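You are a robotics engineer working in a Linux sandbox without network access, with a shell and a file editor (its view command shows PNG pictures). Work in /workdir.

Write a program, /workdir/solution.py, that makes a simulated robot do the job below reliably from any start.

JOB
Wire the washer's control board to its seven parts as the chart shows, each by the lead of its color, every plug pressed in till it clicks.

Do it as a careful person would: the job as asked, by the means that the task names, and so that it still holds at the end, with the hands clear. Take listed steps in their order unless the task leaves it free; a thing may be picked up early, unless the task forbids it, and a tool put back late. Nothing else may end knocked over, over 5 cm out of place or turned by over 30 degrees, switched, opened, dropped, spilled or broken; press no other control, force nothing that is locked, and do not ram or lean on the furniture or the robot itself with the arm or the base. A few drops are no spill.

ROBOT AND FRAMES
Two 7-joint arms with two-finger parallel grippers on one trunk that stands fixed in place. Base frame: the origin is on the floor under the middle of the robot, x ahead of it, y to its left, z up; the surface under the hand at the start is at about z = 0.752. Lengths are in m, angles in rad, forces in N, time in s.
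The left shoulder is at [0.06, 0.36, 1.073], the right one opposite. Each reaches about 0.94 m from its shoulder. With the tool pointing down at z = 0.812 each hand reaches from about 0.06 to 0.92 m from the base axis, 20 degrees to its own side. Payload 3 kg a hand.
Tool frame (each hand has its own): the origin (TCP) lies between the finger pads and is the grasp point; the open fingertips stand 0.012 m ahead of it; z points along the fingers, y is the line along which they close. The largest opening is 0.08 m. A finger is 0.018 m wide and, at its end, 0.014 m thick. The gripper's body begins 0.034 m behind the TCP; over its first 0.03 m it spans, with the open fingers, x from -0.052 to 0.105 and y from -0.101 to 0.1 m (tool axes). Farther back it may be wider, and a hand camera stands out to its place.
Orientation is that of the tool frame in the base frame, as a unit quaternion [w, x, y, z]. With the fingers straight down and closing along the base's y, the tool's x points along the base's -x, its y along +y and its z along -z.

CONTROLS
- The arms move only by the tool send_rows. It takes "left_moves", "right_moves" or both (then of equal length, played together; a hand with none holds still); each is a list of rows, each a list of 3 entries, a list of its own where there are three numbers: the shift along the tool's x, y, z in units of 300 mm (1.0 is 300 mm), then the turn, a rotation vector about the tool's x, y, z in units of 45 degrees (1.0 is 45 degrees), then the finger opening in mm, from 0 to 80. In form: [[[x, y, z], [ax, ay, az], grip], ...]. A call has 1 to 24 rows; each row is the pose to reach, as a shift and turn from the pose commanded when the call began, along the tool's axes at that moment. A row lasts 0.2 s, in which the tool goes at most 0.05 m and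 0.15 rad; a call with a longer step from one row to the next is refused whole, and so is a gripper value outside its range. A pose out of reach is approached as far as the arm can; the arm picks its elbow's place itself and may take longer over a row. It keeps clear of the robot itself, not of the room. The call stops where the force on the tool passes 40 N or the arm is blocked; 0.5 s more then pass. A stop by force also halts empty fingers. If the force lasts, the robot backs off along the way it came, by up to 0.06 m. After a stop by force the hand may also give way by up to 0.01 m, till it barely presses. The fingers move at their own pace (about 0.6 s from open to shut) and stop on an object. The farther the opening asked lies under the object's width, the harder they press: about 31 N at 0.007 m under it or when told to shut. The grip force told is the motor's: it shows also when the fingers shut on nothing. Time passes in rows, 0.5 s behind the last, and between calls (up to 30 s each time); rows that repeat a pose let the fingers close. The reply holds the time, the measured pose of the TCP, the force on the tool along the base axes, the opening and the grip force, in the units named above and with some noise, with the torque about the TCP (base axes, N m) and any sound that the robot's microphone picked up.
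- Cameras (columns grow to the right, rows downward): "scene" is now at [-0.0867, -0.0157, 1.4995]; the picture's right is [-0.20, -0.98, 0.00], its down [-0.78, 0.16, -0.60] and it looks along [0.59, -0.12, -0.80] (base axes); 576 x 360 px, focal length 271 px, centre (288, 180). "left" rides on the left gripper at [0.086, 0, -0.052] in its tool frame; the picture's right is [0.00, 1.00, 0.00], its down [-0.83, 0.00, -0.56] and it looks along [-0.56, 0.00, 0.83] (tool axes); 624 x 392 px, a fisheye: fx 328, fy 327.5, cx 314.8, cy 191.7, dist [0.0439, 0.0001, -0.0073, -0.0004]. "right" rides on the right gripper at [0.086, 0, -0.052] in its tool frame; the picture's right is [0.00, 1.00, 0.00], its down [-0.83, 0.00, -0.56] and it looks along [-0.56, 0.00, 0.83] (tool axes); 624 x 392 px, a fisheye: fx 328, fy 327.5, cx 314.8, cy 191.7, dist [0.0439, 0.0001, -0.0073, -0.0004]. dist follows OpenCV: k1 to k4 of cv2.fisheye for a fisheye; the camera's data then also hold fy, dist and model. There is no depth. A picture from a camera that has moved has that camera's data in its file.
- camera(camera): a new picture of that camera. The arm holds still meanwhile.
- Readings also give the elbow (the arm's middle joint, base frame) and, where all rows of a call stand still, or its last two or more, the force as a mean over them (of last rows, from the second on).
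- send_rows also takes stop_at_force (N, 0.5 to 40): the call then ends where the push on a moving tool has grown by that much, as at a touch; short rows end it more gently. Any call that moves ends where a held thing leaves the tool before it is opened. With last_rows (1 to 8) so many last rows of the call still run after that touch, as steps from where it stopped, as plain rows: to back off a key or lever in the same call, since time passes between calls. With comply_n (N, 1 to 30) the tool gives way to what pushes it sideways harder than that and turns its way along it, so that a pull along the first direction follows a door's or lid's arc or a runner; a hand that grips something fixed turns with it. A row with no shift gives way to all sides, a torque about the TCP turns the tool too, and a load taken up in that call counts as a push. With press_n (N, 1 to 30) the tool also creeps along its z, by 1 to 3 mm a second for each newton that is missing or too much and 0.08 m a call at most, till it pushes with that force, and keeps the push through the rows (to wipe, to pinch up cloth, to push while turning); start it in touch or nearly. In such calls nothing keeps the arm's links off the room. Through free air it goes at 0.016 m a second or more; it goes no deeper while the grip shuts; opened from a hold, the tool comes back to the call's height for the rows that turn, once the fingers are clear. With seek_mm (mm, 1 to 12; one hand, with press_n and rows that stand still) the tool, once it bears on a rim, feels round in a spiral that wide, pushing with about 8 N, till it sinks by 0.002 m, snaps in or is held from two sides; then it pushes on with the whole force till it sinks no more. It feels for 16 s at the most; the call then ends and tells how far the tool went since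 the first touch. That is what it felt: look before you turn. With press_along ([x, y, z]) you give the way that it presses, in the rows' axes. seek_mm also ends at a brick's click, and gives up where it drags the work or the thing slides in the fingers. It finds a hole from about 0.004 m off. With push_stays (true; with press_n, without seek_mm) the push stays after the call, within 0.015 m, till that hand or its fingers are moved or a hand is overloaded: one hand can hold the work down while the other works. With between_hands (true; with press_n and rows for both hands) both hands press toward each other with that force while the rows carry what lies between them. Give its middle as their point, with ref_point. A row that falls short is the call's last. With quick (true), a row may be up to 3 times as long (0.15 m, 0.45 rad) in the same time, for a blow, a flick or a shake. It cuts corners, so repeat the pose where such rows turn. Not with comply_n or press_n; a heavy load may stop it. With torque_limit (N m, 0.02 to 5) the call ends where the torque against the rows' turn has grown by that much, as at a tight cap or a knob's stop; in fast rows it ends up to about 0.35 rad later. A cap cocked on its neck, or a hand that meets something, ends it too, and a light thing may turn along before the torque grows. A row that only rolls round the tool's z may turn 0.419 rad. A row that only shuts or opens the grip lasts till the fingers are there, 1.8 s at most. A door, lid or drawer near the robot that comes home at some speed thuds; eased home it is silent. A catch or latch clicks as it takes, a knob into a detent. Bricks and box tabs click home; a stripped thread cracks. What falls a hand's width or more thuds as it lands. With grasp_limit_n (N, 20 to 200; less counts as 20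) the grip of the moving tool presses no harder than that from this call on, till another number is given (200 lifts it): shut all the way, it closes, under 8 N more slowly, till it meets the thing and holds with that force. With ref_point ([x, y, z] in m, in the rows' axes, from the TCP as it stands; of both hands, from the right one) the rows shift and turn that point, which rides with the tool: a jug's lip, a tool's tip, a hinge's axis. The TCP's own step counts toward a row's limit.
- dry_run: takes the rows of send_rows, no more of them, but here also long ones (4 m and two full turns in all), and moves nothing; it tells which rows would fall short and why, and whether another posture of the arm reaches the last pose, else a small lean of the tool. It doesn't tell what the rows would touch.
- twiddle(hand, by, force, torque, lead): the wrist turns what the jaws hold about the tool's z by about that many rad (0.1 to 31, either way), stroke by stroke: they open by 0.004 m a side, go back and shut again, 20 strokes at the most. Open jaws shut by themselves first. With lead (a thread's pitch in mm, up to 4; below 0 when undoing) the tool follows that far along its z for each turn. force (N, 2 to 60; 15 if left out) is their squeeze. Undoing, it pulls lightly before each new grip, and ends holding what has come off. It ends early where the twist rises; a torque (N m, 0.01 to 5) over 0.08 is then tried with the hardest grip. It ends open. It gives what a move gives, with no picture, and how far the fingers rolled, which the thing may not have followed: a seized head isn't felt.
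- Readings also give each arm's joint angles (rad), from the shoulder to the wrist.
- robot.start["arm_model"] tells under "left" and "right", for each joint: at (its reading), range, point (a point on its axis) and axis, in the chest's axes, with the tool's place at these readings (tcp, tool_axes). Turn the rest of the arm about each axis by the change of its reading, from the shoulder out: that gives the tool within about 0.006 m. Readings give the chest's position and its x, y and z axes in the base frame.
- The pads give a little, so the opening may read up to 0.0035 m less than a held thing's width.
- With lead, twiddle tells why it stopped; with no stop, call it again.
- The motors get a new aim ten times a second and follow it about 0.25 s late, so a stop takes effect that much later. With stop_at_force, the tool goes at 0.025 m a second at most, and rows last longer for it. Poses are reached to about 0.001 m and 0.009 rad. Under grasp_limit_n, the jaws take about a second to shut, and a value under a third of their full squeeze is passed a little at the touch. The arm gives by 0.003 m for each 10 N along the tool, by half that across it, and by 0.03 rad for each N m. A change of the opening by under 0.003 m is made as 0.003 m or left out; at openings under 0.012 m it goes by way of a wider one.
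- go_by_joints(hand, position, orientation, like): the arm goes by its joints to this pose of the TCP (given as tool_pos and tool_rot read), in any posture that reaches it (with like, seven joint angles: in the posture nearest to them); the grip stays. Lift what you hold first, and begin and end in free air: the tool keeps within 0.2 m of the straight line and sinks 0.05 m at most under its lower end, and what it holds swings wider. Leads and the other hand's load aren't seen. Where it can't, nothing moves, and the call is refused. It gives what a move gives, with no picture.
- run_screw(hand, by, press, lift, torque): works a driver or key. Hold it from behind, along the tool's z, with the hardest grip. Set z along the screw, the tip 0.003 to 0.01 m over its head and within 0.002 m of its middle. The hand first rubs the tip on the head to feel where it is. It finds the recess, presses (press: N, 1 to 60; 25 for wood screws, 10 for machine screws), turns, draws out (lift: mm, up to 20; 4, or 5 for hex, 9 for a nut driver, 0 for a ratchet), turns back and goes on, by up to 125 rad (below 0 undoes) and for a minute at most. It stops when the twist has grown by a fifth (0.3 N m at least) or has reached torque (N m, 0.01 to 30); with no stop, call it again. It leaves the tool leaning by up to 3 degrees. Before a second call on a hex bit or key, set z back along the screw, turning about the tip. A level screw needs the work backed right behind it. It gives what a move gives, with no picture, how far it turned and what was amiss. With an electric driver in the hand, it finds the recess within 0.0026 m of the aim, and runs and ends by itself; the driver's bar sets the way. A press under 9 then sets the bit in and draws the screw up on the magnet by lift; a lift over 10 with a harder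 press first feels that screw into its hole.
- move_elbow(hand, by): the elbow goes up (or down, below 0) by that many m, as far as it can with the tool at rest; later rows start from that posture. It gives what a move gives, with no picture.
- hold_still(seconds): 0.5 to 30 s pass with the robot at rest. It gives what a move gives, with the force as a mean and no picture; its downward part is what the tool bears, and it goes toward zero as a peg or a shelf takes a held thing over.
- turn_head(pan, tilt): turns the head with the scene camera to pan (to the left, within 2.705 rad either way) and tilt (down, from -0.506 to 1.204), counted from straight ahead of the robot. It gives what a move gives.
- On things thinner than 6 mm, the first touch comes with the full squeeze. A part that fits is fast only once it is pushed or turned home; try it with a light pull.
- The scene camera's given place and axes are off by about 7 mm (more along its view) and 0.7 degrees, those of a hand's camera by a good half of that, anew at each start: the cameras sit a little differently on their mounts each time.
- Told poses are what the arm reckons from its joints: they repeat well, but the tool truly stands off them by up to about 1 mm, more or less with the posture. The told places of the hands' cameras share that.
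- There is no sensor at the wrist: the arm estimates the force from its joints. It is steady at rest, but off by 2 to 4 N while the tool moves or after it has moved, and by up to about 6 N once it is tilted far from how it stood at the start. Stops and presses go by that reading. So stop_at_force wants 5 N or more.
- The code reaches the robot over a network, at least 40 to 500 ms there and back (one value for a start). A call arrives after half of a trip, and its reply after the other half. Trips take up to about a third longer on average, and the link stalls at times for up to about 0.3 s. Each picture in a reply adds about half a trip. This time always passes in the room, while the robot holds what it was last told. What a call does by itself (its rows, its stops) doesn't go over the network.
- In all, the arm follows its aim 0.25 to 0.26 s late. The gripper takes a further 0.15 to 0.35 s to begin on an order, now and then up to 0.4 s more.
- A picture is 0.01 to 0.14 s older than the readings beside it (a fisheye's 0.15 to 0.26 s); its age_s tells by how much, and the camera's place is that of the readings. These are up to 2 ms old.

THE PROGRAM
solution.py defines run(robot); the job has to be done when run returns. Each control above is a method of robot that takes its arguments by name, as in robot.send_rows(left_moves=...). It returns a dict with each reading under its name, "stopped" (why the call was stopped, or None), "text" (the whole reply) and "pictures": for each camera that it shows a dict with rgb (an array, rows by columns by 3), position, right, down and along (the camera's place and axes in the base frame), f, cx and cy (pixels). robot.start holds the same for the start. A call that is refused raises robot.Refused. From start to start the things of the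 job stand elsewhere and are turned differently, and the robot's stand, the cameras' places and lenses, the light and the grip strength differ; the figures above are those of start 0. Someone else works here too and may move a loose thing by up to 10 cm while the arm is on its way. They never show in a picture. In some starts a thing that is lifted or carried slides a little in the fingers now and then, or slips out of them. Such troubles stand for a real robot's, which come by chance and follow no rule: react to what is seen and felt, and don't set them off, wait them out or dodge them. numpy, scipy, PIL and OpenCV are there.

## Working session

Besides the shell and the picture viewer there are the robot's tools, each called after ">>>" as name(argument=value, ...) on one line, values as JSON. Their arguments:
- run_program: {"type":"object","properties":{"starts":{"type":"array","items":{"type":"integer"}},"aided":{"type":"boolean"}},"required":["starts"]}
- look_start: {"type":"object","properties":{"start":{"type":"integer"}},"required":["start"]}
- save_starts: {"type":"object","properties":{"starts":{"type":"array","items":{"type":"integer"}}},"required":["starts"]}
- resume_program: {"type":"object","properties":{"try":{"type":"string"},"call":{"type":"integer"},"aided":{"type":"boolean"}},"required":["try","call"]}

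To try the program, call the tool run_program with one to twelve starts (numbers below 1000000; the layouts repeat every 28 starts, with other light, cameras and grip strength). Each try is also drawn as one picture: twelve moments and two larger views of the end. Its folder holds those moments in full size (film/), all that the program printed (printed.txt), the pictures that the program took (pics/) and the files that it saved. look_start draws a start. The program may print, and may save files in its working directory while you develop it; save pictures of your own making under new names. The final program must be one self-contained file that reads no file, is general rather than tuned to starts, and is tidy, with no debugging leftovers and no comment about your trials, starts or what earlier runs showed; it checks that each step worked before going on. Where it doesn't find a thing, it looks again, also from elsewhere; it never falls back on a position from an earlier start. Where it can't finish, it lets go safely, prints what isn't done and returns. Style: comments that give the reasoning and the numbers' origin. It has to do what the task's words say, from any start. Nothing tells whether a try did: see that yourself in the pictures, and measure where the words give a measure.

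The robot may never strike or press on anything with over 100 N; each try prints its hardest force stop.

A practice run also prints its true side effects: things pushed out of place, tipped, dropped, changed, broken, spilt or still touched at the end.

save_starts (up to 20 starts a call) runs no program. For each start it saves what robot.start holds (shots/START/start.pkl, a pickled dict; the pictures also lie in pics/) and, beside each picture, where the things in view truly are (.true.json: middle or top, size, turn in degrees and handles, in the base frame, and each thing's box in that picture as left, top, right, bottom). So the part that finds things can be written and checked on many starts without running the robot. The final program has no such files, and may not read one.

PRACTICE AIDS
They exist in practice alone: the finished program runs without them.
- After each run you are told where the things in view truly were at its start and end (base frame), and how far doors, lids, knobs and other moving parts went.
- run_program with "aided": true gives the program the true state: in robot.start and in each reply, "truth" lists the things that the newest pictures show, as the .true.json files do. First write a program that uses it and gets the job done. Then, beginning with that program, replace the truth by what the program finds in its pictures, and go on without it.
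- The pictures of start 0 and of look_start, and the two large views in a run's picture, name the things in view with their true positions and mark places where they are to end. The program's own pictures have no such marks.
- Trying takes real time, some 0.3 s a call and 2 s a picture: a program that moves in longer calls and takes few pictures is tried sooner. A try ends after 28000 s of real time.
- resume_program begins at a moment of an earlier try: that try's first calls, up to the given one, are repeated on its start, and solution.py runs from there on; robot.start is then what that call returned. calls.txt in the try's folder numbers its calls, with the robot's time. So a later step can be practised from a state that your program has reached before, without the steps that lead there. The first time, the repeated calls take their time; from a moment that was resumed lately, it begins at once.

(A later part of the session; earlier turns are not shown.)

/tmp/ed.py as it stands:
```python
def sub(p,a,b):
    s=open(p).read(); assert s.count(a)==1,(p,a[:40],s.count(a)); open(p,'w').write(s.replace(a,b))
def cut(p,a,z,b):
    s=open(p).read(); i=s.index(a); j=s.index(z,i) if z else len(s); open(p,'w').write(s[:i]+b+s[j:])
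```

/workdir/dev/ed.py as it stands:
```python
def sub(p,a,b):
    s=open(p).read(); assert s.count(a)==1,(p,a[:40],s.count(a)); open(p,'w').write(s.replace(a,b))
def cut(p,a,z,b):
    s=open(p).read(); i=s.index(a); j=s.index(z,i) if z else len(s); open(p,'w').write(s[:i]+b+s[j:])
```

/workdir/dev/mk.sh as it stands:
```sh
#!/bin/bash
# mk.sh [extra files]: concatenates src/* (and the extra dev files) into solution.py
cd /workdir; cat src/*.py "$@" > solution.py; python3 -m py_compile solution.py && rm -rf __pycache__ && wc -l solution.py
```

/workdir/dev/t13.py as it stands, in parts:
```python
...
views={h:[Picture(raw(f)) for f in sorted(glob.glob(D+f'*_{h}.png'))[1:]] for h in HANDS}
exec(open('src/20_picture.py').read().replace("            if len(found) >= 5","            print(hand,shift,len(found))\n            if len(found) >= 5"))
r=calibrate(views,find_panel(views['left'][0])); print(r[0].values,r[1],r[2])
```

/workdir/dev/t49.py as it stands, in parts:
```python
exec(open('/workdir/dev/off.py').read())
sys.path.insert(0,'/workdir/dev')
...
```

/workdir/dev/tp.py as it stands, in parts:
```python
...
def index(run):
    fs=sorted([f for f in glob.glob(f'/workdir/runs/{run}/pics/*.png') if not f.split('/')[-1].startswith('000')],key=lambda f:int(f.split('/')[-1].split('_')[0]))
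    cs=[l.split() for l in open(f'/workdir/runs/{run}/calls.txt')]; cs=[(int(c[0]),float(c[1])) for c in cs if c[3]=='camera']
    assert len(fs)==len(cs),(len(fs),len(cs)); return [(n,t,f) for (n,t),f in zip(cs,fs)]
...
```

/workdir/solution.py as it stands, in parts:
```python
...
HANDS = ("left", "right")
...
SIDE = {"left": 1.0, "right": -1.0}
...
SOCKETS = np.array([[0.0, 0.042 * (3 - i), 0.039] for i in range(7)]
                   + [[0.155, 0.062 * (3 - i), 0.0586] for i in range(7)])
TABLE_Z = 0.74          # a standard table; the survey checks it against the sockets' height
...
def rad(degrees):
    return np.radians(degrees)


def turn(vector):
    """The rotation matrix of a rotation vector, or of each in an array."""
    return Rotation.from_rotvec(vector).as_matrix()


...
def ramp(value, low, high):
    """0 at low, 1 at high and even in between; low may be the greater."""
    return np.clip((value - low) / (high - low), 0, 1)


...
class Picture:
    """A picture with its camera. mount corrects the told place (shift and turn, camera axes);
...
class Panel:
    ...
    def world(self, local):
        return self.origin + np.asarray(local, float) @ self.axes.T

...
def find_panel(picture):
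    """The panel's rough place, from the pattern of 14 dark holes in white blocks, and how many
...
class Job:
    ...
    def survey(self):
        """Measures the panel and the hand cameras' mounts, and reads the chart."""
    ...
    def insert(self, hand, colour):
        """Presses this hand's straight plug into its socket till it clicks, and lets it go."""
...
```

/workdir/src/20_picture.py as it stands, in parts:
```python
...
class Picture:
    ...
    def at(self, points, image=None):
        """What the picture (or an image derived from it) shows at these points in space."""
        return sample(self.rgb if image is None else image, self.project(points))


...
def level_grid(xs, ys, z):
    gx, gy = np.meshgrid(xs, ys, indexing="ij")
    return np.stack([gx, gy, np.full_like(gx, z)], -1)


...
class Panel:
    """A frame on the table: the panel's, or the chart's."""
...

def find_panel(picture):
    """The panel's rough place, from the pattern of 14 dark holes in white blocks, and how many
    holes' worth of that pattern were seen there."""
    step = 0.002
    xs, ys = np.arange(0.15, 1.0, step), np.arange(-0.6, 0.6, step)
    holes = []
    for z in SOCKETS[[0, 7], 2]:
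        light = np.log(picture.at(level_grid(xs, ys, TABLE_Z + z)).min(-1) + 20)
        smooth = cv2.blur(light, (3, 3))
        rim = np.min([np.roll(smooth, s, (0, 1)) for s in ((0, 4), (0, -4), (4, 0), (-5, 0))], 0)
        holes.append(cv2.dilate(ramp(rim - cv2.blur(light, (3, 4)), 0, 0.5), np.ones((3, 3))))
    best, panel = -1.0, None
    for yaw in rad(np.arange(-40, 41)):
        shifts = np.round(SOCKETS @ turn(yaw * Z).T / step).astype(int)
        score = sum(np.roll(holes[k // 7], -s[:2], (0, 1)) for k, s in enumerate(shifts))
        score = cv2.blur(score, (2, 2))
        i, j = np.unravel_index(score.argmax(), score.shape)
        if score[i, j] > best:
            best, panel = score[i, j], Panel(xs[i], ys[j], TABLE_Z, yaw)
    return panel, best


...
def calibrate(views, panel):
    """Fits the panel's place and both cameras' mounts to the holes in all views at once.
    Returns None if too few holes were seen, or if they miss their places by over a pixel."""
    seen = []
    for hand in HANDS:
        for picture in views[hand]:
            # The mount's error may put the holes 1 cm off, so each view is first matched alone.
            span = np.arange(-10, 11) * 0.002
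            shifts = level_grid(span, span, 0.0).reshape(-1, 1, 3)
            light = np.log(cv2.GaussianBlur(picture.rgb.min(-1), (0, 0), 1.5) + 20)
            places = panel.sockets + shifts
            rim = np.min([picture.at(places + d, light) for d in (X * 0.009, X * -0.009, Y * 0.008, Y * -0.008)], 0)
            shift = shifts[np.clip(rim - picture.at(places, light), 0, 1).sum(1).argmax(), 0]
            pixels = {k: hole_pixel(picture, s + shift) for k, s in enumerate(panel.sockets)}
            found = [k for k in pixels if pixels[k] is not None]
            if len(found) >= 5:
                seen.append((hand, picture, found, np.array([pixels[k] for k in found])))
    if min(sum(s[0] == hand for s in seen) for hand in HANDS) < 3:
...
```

View /workdir/v/a.png

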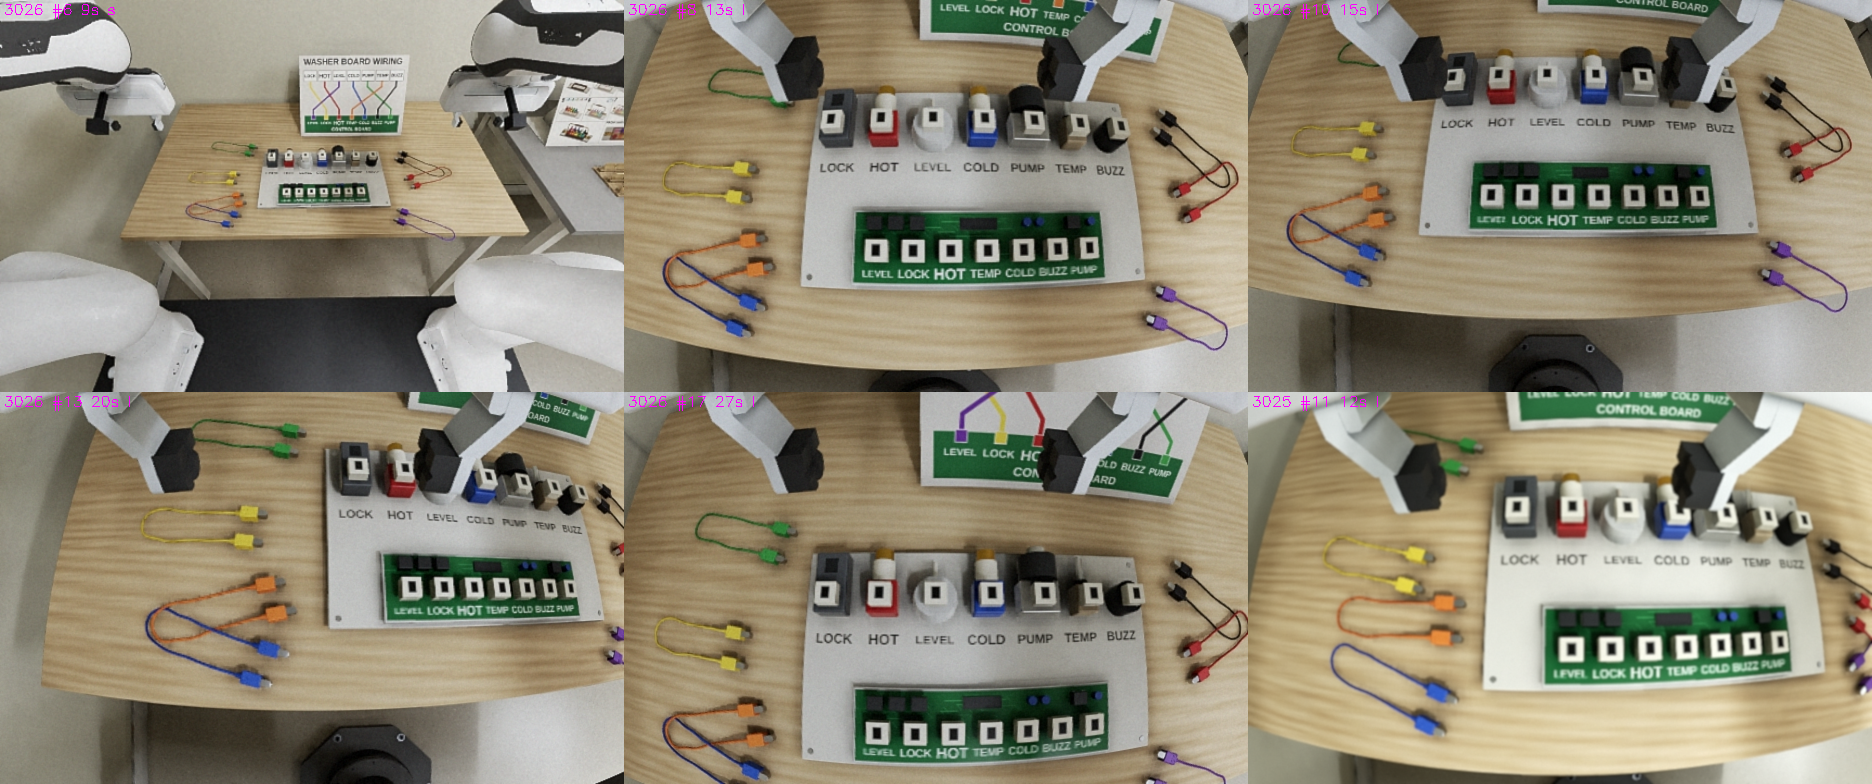

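View /workdir/v/b.png

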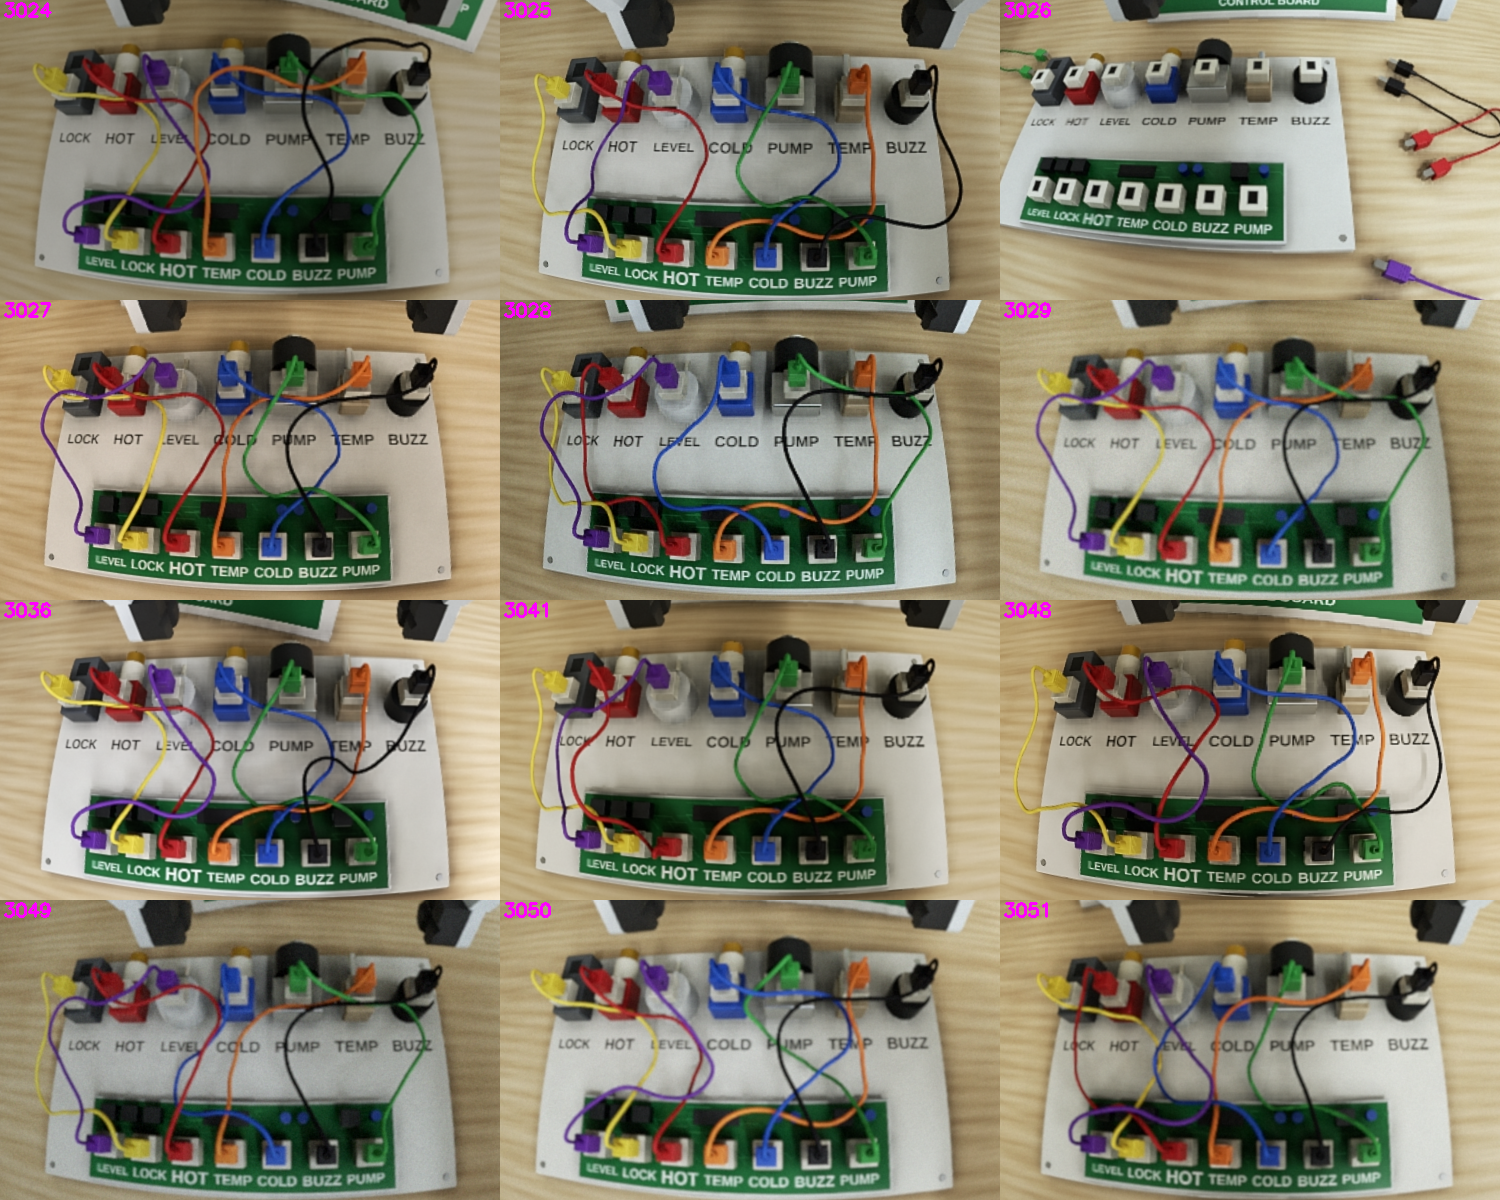

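```bash
cd /workdir && ls shots | wc -l; ls shots | sort -n | tr '\n' ' '; nproc; cat > /tmp/f.py <<'EOF'
import sys,glob,json,pickle,numpy as np
sys.path.insert(0,'/workdir')
from solution import *
from PIL import Image
def load(f):
    d=json.load(open(f[:-3]+'json')); d['rgb']=np.array(Image.open(f).convert('RGB')); return d
for f in sorted(glob.glob('/workdir/runs/039_start3026/pics/*left.png')):
    print(f[-14:],[round(float(find_panel(Picture(load(f),np.array([0,0,dz,0,0,0])))[1]),1) for dz in np.arange(-.02,.021,.005)])
M={}
for f in glob.glob('/workdir/runs/*/survey.pkl'):
    s=pickle.load(open(f,'rb'))
    for h in HANDS: M[f.split('start')[1],h]=s['mount'][h]
M=np.array(list(M.values())); print(len(M),M.std(0).round(4),abs(M).max(0).round(4))
EOF
python3 /tmp/f.py
```

```text
28
0 1 2 3 4 5 6 7 8 9 10 11 12 13 14 15 16 17 18 19 20 21 22 23 24 25 26 27 2
s/000_left.png [10.7, 10.7, 10.7, 10.2, 8.3, 5.9, 5.7, 5.0, 4.4]
s/009_left.png [14.0, 14.0, 14.0, 13.2, 10.7, 6.8, 6.4, 5.6, 5.2]
s/012_left.png [13.0, 13.0, 13.0, 12.0, 9.2, 6.8, 6.1, 5.5, 4.8]
s/015_left.png [13.1, 13.1, 13.0, 10.7, 7.6, 6.2, 5.4, 4.8, 4.5]
s/018_left.png [11.7, 12.0, 12.0, 11.9, 9.4, 7.0, 7.0, 6.2, 4.7]
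s/021_left.png [14.0, 14.0, 14.0, 13.2, 10.8, 7.4, 6.6, 5.5, 5.4]
s/026_left.png [13.2, 13.2, 13.3, 11.4, 7.3, 6.1, 5.7, 4.7, 4.3]
s/028_left.png [14.0, 14.0, 14.0, 13.5, 10.8, 7.5, 6.9, 6.4, 5.4]
110 [0.0026 0.0028 0.0044 0.0047 0.0044 0.0048] [0.0068 0.0078 0.0132 0.013  0.0112 0.0128]
```

```bash
cd /workdir && cat > /tmp/e.py <<'EOF'
import sys; sys.path.insert(0,'/workdir/dev')
from ed import *
p='src/20_picture.py'
sub(p,'''    holes = []
    for z in SOCKETS[[0, 7], 2]:
        light = np.log(picture.at(level_grid(xs, ys, TABLE_Z + z)).min(-1) + 20)
        smooth = cv2.blur(light, (3, 3))
        rim = np.min([np.roll(smooth, s, (0, 1)) for s in ((0, 4), (0, -4), (4, 0), (-5, 0))], 0)
        holes.append(cv2.dilate(ramp(rim - cv2.blur(light, (3, 4)), 0, 0.5), np.ones((3, 3))))
    best, panel = -1.0, None
    for yaw in rad(np.arange(-40, 41)):
        shifts = np.round(SOCKETS @ turn(yaw * Z).T / step).astype(int)
        score = sum(np.roll(holes[k // 7], -s[:2], (0, 1)) for k, s in enumerate(shifts))
        score = cv2.blur(score, (2, 2))
        i, j = np.unravel_index(score.argmax(), score.shape)
        if score[i, j] > best:
            best, panel = score[i, j], Panel(xs[i], ys[j], TABLE_Z, yaw)
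    return panel, best
''','''
    def holes_at(z):
        light = np.log(picture.at(level_grid(xs, ys, z)).min(-1) + 20)
        smooth = cv2.blur(light, (3, 3))
        rim = np.min([np.roll(smooth, s, (0, 1)) for s in ((0, 4), (0, -4), (4, 0), (-5, 0))], 0)
        return cv2.dilate(ramp(rim - cv2.blur(light, (3, 4)), 0, 0.5), np.ones((3, 3)))

    best, panel = -1.0, None
    for error in HEIGHT_ERRORS:
        holes = [holes_at(TABLE_Z + error + z) for z in SOCKETS[[0, 7], 2]]
        for yaw in rad(np.arange(-40, 41)):
            shifts = np.round(SOCKETS @ turn(yaw * Z).T / step).astype(int)
            score = cv2.blur(sum(np.roll(holes[k // 7], -s[:2], (0, 1)) for k, s in enumerate(shifts)), (2, 2))
            i, j = np.unravel_index(score.argmax(), score.shape)
            if score[i, j] > best:
                best, panel = score[i, j], Panel(xs[i], ys[j], TABLE_Z, yaw)
    return panel, best
''')
sub(p,'''def find_panel(picture):''','''# A camera's told place is off by about 5 mm along its view, and may be off by three times that.
# This scales the pattern of holes, so it is sought at several heights.
HEIGHT_ERRORS = (0.0, 0.009, -0.009, 0.018, -0.018)


def find_panel(picture):''')
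sub(p,'''            # The mount's error may put the holes 1 cm off, so each view is first matched alone.
            span = np.arange(-10, 11) * 0.002
            shifts = level_grid(span, span, 0.0).reshape(-1, 1, 3)
''','''            # The mount's error may put the holes 1 cm off, so each view is first matched alone.
            span = np.arange(-13, 14) * 0.002
            shifts = np.array([level_grid(span, span, error) for error in HEIGHT_ERRORS]).reshape(-1, 1, 3)
''')
EOF
python3 /tmp/e.py && dev/mk.sh && cat > dev/t50.py <<'EOF'
# offline survey with injected mount errors
import sys,glob,json,time,numpy as np
sys.path.insert(0,'/workdir'); sys.path.insert(0,'/workdir/dev'); sys.path.insert(0,'/workdir/keep')
import solution as N, solution039 as O
from tp import index
from PIL import Image
np.set_printoptions(precision=4,suppress=True,linewidth=200)
def load(f,m):
    d=json.load(open(f[:-3]+'json')); d['rgb']=np.array(Image.open(f).convert('RGB'))
    A=np.stack([d['right'],d['down'],d['along']],1); d['position']=np.array(d['position'])+A@m[:3]
    d['right'],d['down'],d['along']=(A@N.turn(m[3:])).T; return d
rng=np.random.default_rng(1)
for run in sorted(glob.glob('/workdir/runs/039_start*')):
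    if '3026' in run: continue
    I=[x[2] for x in index(run.split('/')[-1])]; F={h:[f for f in I if h in f.split('/')[-1]] for h in N.HANDS}
    nl=len([f for f in I[:I.index(F['right'][0])] if 'left' in f.split('/')[-1]])
    ref=None
    for k in range(3):
        m={h:(k>0)*np.r_[rng.normal(0,.004,2),rng.choice([-.016,.016]),rng.normal(0,.008,3)] for h in N.HANDS}
        out=[]
        for S in (O,N):
            t=time.time(); p,h=S.find_panel(S.Picture(load(F['left'][0],m['left'])))
            V={'left':[S.Picture(load(f,m['left'])) for f in F['left'][nl-8:nl]],'right':[S.Picture(load(f,m['right'])) for f in F['right'][:8]]}
            r=S.calibrate(V,p)
            if ref is None: ref=r[0].values
            out+=[round(float(h),1),r and np.round(1000*(r[0].values-ref),1),round(time.time()-t,1),'|']
        print(run[-4:],nl,k,*out)
EOF
python3 dev/t50.py
```

```text
1566 solution.py
3024 9 0 13.2 [0. 0. 0. 0.] 0.8 | 14.0 [-0.  0. -0. -0.] 1.4 |
3024 9 1 14.0 [-0.1  0.2 -0.2 -0.1] 0.7 | 14.0 [-0.   0.  -0.  -0.1] 1.4 |
3024 9 2 6.5 None 0.7 | 14.0 [ 0.   0.   0.1 -0.1] 1.4 |
3025 9 0 14.0 [0. 0. 0. 0.] 0.7 | 14.0 [ 0.  -0.   0.   0.1] 1.4 |
3025 9 1 6.5 None 0.6 | 14.0 [-0. -0. -0.  0.] 1.4 |
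3025 9 2 6.7 None 0.7 | 14.0 [ 0.  -0.   0.   0.1] 1.4 |
3027 9 0 14.0 [0. 0. 0. 0.] 0.8 | 14.0 [0. 0. 0. 0.] 1.4 |
3027 9 1 10.6 [-0.3 -0.2 -0.8 -1.1] 0.8 | 14.0 [-0.  0.  0.  0.] 1.5 |
3027 9 2 7.8 [0.2 0.1 0.5 0.5] 0.8 | 14.0 [ 0.  0. -0.  0.] 1.5 |
3028 9 0 14.0 [0. 0. 0. 0.] 0.8 | 14.0 [ 0. -0.  0.  0.] 1.5 |
3028 9 1 12.2 [-0.  -0.1 -0.8 -0.7] 0.7 | 14.0 [-0. -0.  0.  0.] 1.5 |
3028 9 2 7.6 [  0.  125.4  -0.2  -4.5] 0.7 | 14.0 [-0.2 -0.2  0.8  1.4] 1.5 |
3029 9 0 14.0 [0. 0. 0. 0.] 0.8 | 14.0 [0. 0. 0. 0.] 1.4 |
3029 9 1 8.2 [ 0.  -0.  -0.2 -0.2] 0.8 | 14.0 [-0.  0.  0. -0.] 1.5 |
3029 9 2 8.1 [-0.  -0.1 -0.2  0.3] 0.8 | 14.0 [-0.  0.  0. -0.] 1.5 |
3036 9 0 14.0 [0. 0. 0. 0.] 0.8 | 14.0 [ 0.   0.   0.1 -0.2] 1.4 |
3036 9 1 6.2 None 0.6 | 13.6 [ 0.1  0.   0.  -0.3] 1.5 |
3036 9 2 6.3 None 0.7 | 14.0 [0.1 0.  0.1 0.2] 1.5 |
3041 9 0 14.0 [0. 0. 0. 0.] 0.8 | 14.0 [0. 0. 0. 0.] 1.4 |
3041 9 1 11.0 [-0.1  0.1 -0.  -1.9] 0.7 | 14.0 [-0.   0.   0.  -0.1] 1.4 |
3041 9 2 11.3 [-0.1  0.1 -0.4 -1.1] 0.7 | 14.0 [ 0. -0.  0.  0.] 1.4 |
3048 9 0 14.0 [0. 0. 0. 0.] 0.8 | 14.0 [0. 0. 0. 0.] 1.4 |
3048 9 1 8.2 [-0.1 -0.1  0.1  0.2] 0.7 | 14.0 [-0.  0.  0.  0.] 1.4 |
3048 9 2 8.8 [ 0.  -0.  -0.1 -0.1] 0.7 | 14.0 [ 0.   0.   0.  -0.7] 1.4 |
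3049 9 0 14.0 [0. 0. 0. 0.] 0.8 | 14.0 [ 0.  -0.   0.   0.9] 1.4 |
3049 9 1 6.9 None 0.7 | 14.0 [ 0. -0.  0.  1.] 1.5 |
3049 9 2 13.2 None 0.7 | 14.0 [-0.  -0.  -0.   0.9] 1.4 |
3050 9 0 14.0 [0. 0. 0. 0.] 0.8 | 14.0 [-0. -0. -0.  0.] 1.4 |
3050 9 1 12.8 [-0.  -0.1  0.  -0.4] 0.8 | 14.0 [-0.  -0.  -0.   0.1] 1.4 |
3050 9 2 12.0 [-0.  -0.1 -0.1  0.2] 0.7 | 14.0 [-0.  -0.  -0.   0.1] 1.4 |
3051 9 0 14.0 [0. 0. 0. 0.] 0.8 | 14.0 [0. 0. 0. 0.] 1.4 |
3051 9 1 10.3 None 0.7 | 14.0 [-0.  0. -0. -0.] 1.4 |
3051 9 2 9.7 None 0.7 | 14.0 [-0. -0.  0. -0.] 1.4 |
```

>>> save_starts(starts=[5000,5001,5002,5003,5004,5005,5006,5007,5008,5009,5010,5011,5012,5013,5014,5015,5016,5017,5018,5019])

```text
shots/5000: start.pkl, pics/000_scene.true.json, pics/000_right.true.json, pics/000_left.true.json
shots/5001: start.pkl, pics/000_scene.true.json, pics/000_right.true.json, pics/000_left.true.json
shots/5002: start.pkl, pics/000_scene.true.json, pics/000_right.true.json, pics/000_left.true.json
shots/5003: start.pkl, pics/000_scene.true.json, pics/000_right.true.json, pics/000_left.true.json
shots/5004: start.pkl, pics/000_scene.true.json, pics/000_right.true.json, pics/000_left.true.json
shots/5005: start.pkl, pics/000_scene.true.json, pics/000_right.true.json, pics/000_left.true.json
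shots/5006: start.pkl, pics/000_scene.true.json, pics/000_right.true.json, pics/000_left.true.json
shots/5007: start.pkl, pics/000_scene.true.json, pics/000_right.true.json, pics/000_left.true.json
shots/5008: start.pkl, pics/000_scene.true.json, pics/000_right.true.json, pics/000_left.true.json
shots/5009: start.pkl, pics/000_scene.true.json, pics/000_right.true.json, pics/000_left.true.json
shots/5010: start.pkl, pics/000_scene.true.json, pics/000_right.true.json, pics/000_left.true.json
shots/5011: start.pkl, pics/000_scene.true.json, pics/000_right.true.json, pics/000_left.true.json
shots/5012: start.pkl, pics/000_scene.true.json, pics/000_right.true.json, pics/000_left.true.json
shots/5013: start.pkl, pics/000_scene.true.json, pics/000_right.true.json, pics/000_left.true.json
shots/5014: start.pkl, pics/000_scene.true.json, pics/000_right.true.json, pics/000_left.true.json
shots/5015: start.pkl, pics/000_scene.true.json, pics/000_right.true.json, pics/000_left.true.json
shots/5016: start.pkl, pics/000_scene.true.json, pics/000_right.true.json, pics/000_left.true.json
shots/5017: start.pkl, pics/000_scene.true.json, pics/000_right.true.json, pics/000_left.true.json
shots/5018: start.pkl, pics/000_scene.true.json, pics/000_right.true.json, pics/000_left.true.json
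shots/5019: start.pkl, pics/000_scene.true.json, pics/000_right.true.json, pics/000_left.true.json
```

>>> save_starts(starts=[5020,5021,5022,5023,5024,5025,5026,5027,5028,5029,5030,5031,5032,5033,5034,5035,5036,5037,5038,5039])

```text
shots/5020: start.pkl, pics/000_scene.true.json, pics/000_right.true.json, pics/000_left.true.json
shots/5021: start.pkl, pics/000_scene.true.json, pics/000_right.true.json, pics/000_left.true.json
shots/5022: start.pkl, pics/000_scene.true.json, pics/000_right.true.json, pics/000_left.true.json
shots/5023: start.pkl, pics/000_scene.true.json, pics/000_right.true.json, pics/000_left.true.json
shots/5024: start.pkl, pics/000_scene.true.json, pics/000_right.true.json, pics/000_left.true.json
shots/5025: start.pkl, pics/000_scene.true.json, pics/000_right.true.json, pics/000_left.true.json
shots/5026: start.pkl, pics/000_scene.true.json, pics/000_right.true.json, pics/000_left.true.json
shots/5027: start.pkl, pics/000_scene.true.json, pics/000_right.true.json, pics/000_left.true.json
shots/5028: start.pkl, pics/000_scene.true.json, pics/000_right.true.json, pics/000_left.true.json
shots/5029: start.pkl, pics/000_scene.true.json, pics/000_right.true.json, pics/000_left.true.json
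shots/5030: start.pkl, pics/000_scene.true.json, pics/000_right.true.json, pics/000_left.true.json
shots/5031: start.pkl, pics/000_scene.true.json, pics/000_right.true.json, pics/000_left.true.json
shots/5032: start.pkl, pics/000_scene.true.json, pics/000_right.true.json, pics/000_left.true.json
shots/5033: start.pkl, pics/000_scene.true.json, pics/000_right.true.json, pics/000_left.true.json
shots/5034: start.pkl, pics/000_scene.true.json, pics/000_right.true.json, pics/000_left.true.json
shots/5035: start.pkl, pics/000_scene.true.json, pics/000_right.true.json, pics/000_left.true.json
shots/5036: start.pkl, pics/000_scene.true.json, pics/000_right.true.json, pics/000_left.true.json
shots/5037: start.pkl, pics/000_scene.true.json, pics/000_right.true.json, pics/000_left.true.json
shots/5038: start.pkl, pics/000_scene.true.json, pics/000_right.true.json, pics/000_left.true.json
shots/5039: start.pkl, pics/000_scene.true.json, pics/000_right.true.json, pics/000_left.true.json
```

>>> save_starts(starts=[5040,5041,5042,5043,5044,5045,5046,5047,5048,5049,5050,5051,5052,5053,5054,5055,5056,5057,5058,5059])

```text
shots/5040: start.pkl, pics/000_scene.true.json, pics/000_right.true.json, pics/000_left.true.json
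shots/5041: start.pkl, pics/000_scene.true.json, pics/000_right.true.json, pics/000_left.true.json
shots/5042: start.pkl, pics/000_scene.true.json, pics/000_right.true.json, pics/000_left.true.json
shots/5043: start.pkl, pics/000_scene.true.json, pics/000_right.true.json, pics/000_left.true.json
shots/5044: start.pkl, pics/000_scene.true.json, pics/000_right.true.json, pics/000_left.true.json
shots/5045: start.pkl, pics/000_scene.true.json, pics/000_right.true.json, pics/000_left.true.json
shots/5046: start.pkl, pics/000_scene.true.json, pics/000_right.true.json, pics/000_left.true.json
shots/5047: start.pkl, pics/000_scene.true.json, pics/000_right.true.json, pics/000_left.true.json
shots/5048: start.pkl, pics/000_scene.true.json, pics/000_right.true.json, pics/000_left.true.json
shots/5049: start.pkl, pics/000_scene.true.json, pics/000_right.true.json, pics/000_left.true.json
shots/5050: start.pkl, pics/000_scene.true.json, pics/000_right.true.json, pics/000_left.true.json
shots/5051: start.pkl, pics/000_scene.true.json, pics/000_right.true.json, pics/000_left.true.json
shots/5052: start.pkl, pics/000_scene.true.json, pics/000_right.true.json, pics/000_left.true.json
shots/5053: start.pkl, pics/000_scene.true.json, pics/000_right.true.json, pics/000_left.true.json
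shots/5054: start.pkl, pics/000_scene.true.json, pics/000_right.true.json, pics/000_left.true.json
shots/5055: start.pkl, pics/000_scene.true.json, pics/000_right.true.json, pics/000_left.true.json
shots/5056: start.pkl, pics/000_scene.true.json, pics/000_right.true.json, pics/000_left.true.json
shots/5057: start.pkl, pics/000_scene.true.json, pics/000_right.true.json, pics/000_left.true.json
shots/5058: start.pkl, pics/000_scene.true.json, pics/000_right.true.json, pics/000_left.true.json
shots/5059: start.pkl, pics/000_scene.true.json, pics/000_right.true.json, pics/000_left.true.json
```

>>> save_starts(starts=[5060,5061,5062,5063,5064,5065,5066,5067,5068,5069,5070,5071,5072,5073,5074,5075,5076,5077,5078,5079])

```text
shots/5060: start.pkl, pics/000_scene.true.json, pics/000_right.true.json, pics/000_left.true.json
shots/5061: start.pkl, pics/000_scene.true.json, pics/000_right.true.json, pics/000_left.true.json
shots/5062: start.pkl, pics/000_scene.true.json, pics/000_right.true.json, pics/000_left.true.json
shots/5063: start.pkl, pics/000_scene.true.json, pics/000_right.true.json, pics/000_left.true.json
shots/5064: start.pkl, pics/000_scene.true.json, pics/000_right.true.json, pics/000_left.true.json
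shots/5065: start.pkl, pics/000_scene.true.json, pics/000_right.true.json, pics/000_left.true.json
shots/5066: start.pkl, pics/000_scene.true.json, pics/000_right.true.json, pics/000_left.true.json
shots/5067: start.pkl, pics/000_scene.true.json, pics/000_right.true.json, pics/000_left.true.json
shots/5068: start.pkl, pics/000_scene.true.json, pics/000_right.true.json, pics/000_left.true.json
shots/5069: start.pkl, pics/000_scene.true.json, pics/000_right.true.json, pics/000_left.true.json
shots/5070: start.pkl, pics/000_scene.true.json, pics/000_right.true.json, pics/000_left.true.json
shots/5071: start.pkl, pics/000_scene.true.json, pics/000_right.true.json, pics/000_left.true.json
shots/5072: start.pkl, pics/000_scene.true.json, pics/000_right.true.json, pics/000_left.true.json
shots/5073: start.pkl, pics/000_scene.true.json, pics/000_right.true.json, pics/000_left.true.json
shots/5074: start.pkl, pics/000_scene.true.json, pics/000_right.true.json, pics/000_left.true.json
shots/5075: start.pkl, pics/000_scene.true.json, pics/000_right.true.json, pics/000_left.true.json
shots/5076: start.pkl, pics/000_scene.true.json, pics/000_right.true.json, pics/000_left.true.json
shots/5077: start.pkl, pics/000_scene.true.json, pics/000_right.true.json, pics/000_left.true.json
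shots/5078: start.pkl, pics/000_scene.true.json, pics/000_right.true.json, pics/000_left.true.json
shots/5079: start.pkl, pics/000_scene.true.json, pics/000_right.true.json, pics/000_left.true.json
```

>>> save_starts(starts=[5080,5081,5082,5083,5084,5085,5086,5087,5088,5089,5090,5091,5092,5093,5094,5095,5096,5097,5098,5099])

```text
shots/5080: start.pkl, pics/000_scene.true.json, pics/000_right.true.json, pics/000_left.true.json
shots/5081: start.pkl, pics/000_scene.true.json, pics/000_right.true.json, pics/000_left.true.json
shots/5082: start.pkl, pics/000_scene.true.json, pics/000_right.true.json, pics/000_left.true.json
shots/5083: start.pkl, pics/000_scene.true.json, pics/000_right.true.json, pics/000_left.true.json
shots/5084: start.pkl, pics/000_scene.true.json, pics/000_right.true.json, pics/000_left.true.json
shots/5085: start.pkl, pics/000_scene.true.json, pics/000_right.true.json, pics/000_left.true.json
shots/5086: start.pkl, pics/000_scene.true.json, pics/000_right.true.json, pics/000_left.true.json
shots/5087: start.pkl, pics/000_scene.true.json, pics/000_right.true.json, pics/000_left.true.json
shots/5088: start.pkl, pics/000_scene.true.json, pics/000_right.true.json, pics/000_left.true.json
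shots/5089: start.pkl, pics/000_scene.true.json, pics/000_right.true.json, pics/000_left.true.json
shots/5090: start.pkl, pics/000_scene.true.json, pics/000_right.true.json, pics/000_left.true.json
shots/5091: start.pkl, pics/000_scene.true.json, pics/000_right.true.json, pics/000_left.true.json
shots/5092: start.pkl, pics/000_scene.true.json, pics/000_right.true.json, pics/000_left.true.json
shots/5093: start.pkl, pics/000_scene.true.json, pics/000_right.true.json, pics/000_left.true.json
shots/5094: start.pkl, pics/000_scene.true.json, pics/000_right.true.json, pics/000_left.true.json
shots/5095: start.pkl, pics/000_scene.true.json, pics/000_right.true.json, pics/000_left.true.json
shots/5096: start.pkl, pics/000_scene.true.json, pics/000_right.true.json, pics/000_left.true.json
shots/5097: start.pkl, pics/000_scene.true.json, pics/000_right.true.json, pics/000_left.true.json
shots/5098: start.pkl, pics/000_scene.true.json, pics/000_right.true.json, pics/000_left.true.json
shots/5099: start.pkl, pics/000_scene.true.json, pics/000_right.true.json, pics/000_left.true.json
```

```bash
cd /workdir && cat > dev/t51.py <<'EOF'
# picture statistics per start and hand camera
import sys,glob,json,pickle,numpy as np,cv2
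sys.path.insert(0,'/workdir')
from solution import *
from PIL import Image
np.set_printoptions(precision=2,suppress=True,linewidth=200)
def load(f):
    d=json.load(open(f[:-3]+'json')); d['rgb']=np.array(Image.open(f).convert('RGB')); return d
D={}
for d in sorted(glob.glob('/workdir/runs/0[23]*_start*')): D[int(d.split('start')[1])]=d
for d in glob.glob('/workdir/shots/5???'): D[int(d.split('/')[-1])]=d
S={}
for s,d in D.items():
    try: panel,h=find_panel(Picture(load(d+'/pics/000_scene.png')))
    except Exception as e: continue
    for hand in HANDS:
        p=Picture(load(d+f'/pics/000_{hand}.png')); q,k=find_panel(p)
        if k>h: panel,h=q,k
    if h<11: continue
    for hand in HANDS:
        p=Picture(load(d+f'/pics/000_{hand}.png'))
        strip=panel.world(level_grid(np.linspace(0.06,0.085,6),SIDE[hand]*np.linspace(0,0.2,30),0.01))
        c=np.median(p.at(strip).reshape(-1,3),0); w=c/c.mean()
        wood=np.median(p.at(panel.world(level_grid(np.linspace(-.1,.2,30),SIDE[hand]*np.linspace(.25,.45,30),0))).reshape(-1,3),0)/w
        hs=cv2.cvtColor(np.float32([[wood]]),cv2.COLOR_RGB2HSV)[0,0]
        g=p.rgb.mean(-1); grain=np.median(abs(g-cv2.blur(g,(3,3)))); gr=lambda x:np.percentile(np.hypot(*np.gradient(x)),99)
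        S[s,hand]=[c.mean(),w[0]-w[2],w[1],hs[0],hs[1],grain,gr(g)/gr(cv2.GaussianBlur(g,(0,0),2)),np.percentile(g,.5)/c.mean()]
pickle.dump(S,open('/workdir/dev/t51.pkl','wb'))
K=list(S); A=np.array([S[k] for k in K]); new=np.array([k[0]>=5000 for k in K]); print(new.sum(),(~new).sum())
for i,n in enumerate('bright r-b g woodhue woodsat grain sharp black'.split()):
    o=np.argsort(A[:,i]); o=o[new[o]]
    print(n,'run:',np.percentile(A[~new,i],[0,5,50,95,100]),'low',[(K[j][0],K[j][1][0],round(float(A[j,i]),2)) for j in o[:4]],'high',[(K[j][0],K[j][1][0],round(float(A[j,i]),2)) for j in o[::-1][:4]])
EOF
python3 dev/t51.py
```

```text
200 142
bright run: [ 71.36 132.65 170.61 218.52 245.97] low [(5088, 'l', 55.72), (5043, 'l', 84.31), (5091, 'r', 85.02), (5095, 'l', 107.38)] high [(5093, 'l', 228.97), (5083, 'l', 226.92), (5071, 'l', 223.12), (5042, 'l', 220.72)]
r-b run: [-0.13 -0.    0.08  0.21  0.32] low [(5060, 'r', -0.16), (5047, 'l', -0.09), (5013, 'l', -0.06), (5024, 'l', -0.05)] high [(5005, 'r', 0.26), (5088, 'l', 0.25), (5061, 'l', 0.22), (5034, 'r', 0.22)]
g run: [0.98 1.   1.01 1.03 1.04] low [(5088, 'l', 0.92), (5060, 'r', 0.98), (5056, 'l', 0.99), (5004, 'l', 1.0)] high [(5091, 'r', 1.05), (5055, 'r', 1.04), (5003, 'r', 1.04), (5061, 'r', 1.03)]
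woodhue run: [32.81 33.76 37.35 41.06 67.17] low [(5091, 'r', 21.27), (5045, 'r', 31.51), (5029, 'l', 31.69), (5023, 'r', 31.87)] high [(5088, 'l', 73.35), (5012, 'l', 46.23), (5028, 'l', 45.6), (5039, 'l', 44.98)]
woodsat run: [0.14 0.17 0.27 0.38 0.53] low [(5091, 'r', 0.11), (5061, 'r', 0.16), (5024, 'r', 0.16), (5021, 'r', 0.16)] high [(5039, 'l', 0.5), (5009, 'l', 0.48), (5028, 'l', 0.46), (5035, 'l', 0.43)]
grain run: [0.48 0.63 0.96 1.55 1.7 ] low [(5087, 'l', 0.56), (5007, 'l', 0.56), (5044, 'r', 0.59), (5048, 'l', 0.59)] high [(5058, 'r', 1.67), (5079, 'r', 1.67), (5060, 'r', 1.59), (5006, 'l', 1.59)]
sharp run: [1.81 1.87 2.3  2.86 3.24] low [(5085, 'r', 1.77), (5015, 'l', 1.79), (5025, 'r', 1.85), (5028, 'r', 1.86)] high [(5054, 'l', 3.17), (5072, 'r', 3.17), (5018, 'r', 3.07), (5011, 'l', 3.06)]
black run: [0.03 0.04 0.07 0.1  0.23] low [(5055, 'l', 0.03), (5018, 'l', 0.03), (5086, 'l', 0.03), (5047, 'l', 0.03)] high [(5088, 'l', 0.26), (5091, 'r', 0.19), (5011, 'l', 0.15), (5095, 'l', 0.12)]
```

```bash
cd /workdir && cat > /tmp/m.py <<'EOF'
import sys,cv2,numpy as np
ims=[]
for a in sys.argv[1:]:
    im=cv2.imread(f'/workdir/shots/{a[:-1]}/pics/000_{dict(l="left",r="right",s="scene")[a[-1]]}.png')[::-1,::-1]
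    im=cv2.resize(im,(437,274),interpolation=cv2.INTER_AREA); cv2.putText(im,a,(3,14),0,.5,(255,0,255),1); ims.append(im)
cv2.imwrite('/workdir/v/a.png',np.vstack([np.hstack(ims[i:i+4]) for i in range(0,len(ims),4)]))
EOF
python3 /tmp/m.py 5088l 5043l 5091r 5095l 5093l 5083l 5060r 5047l 5005r 5061l 5039l 5009l 5028l 5012l 5085r 5058r
```

```text
(no output)
```

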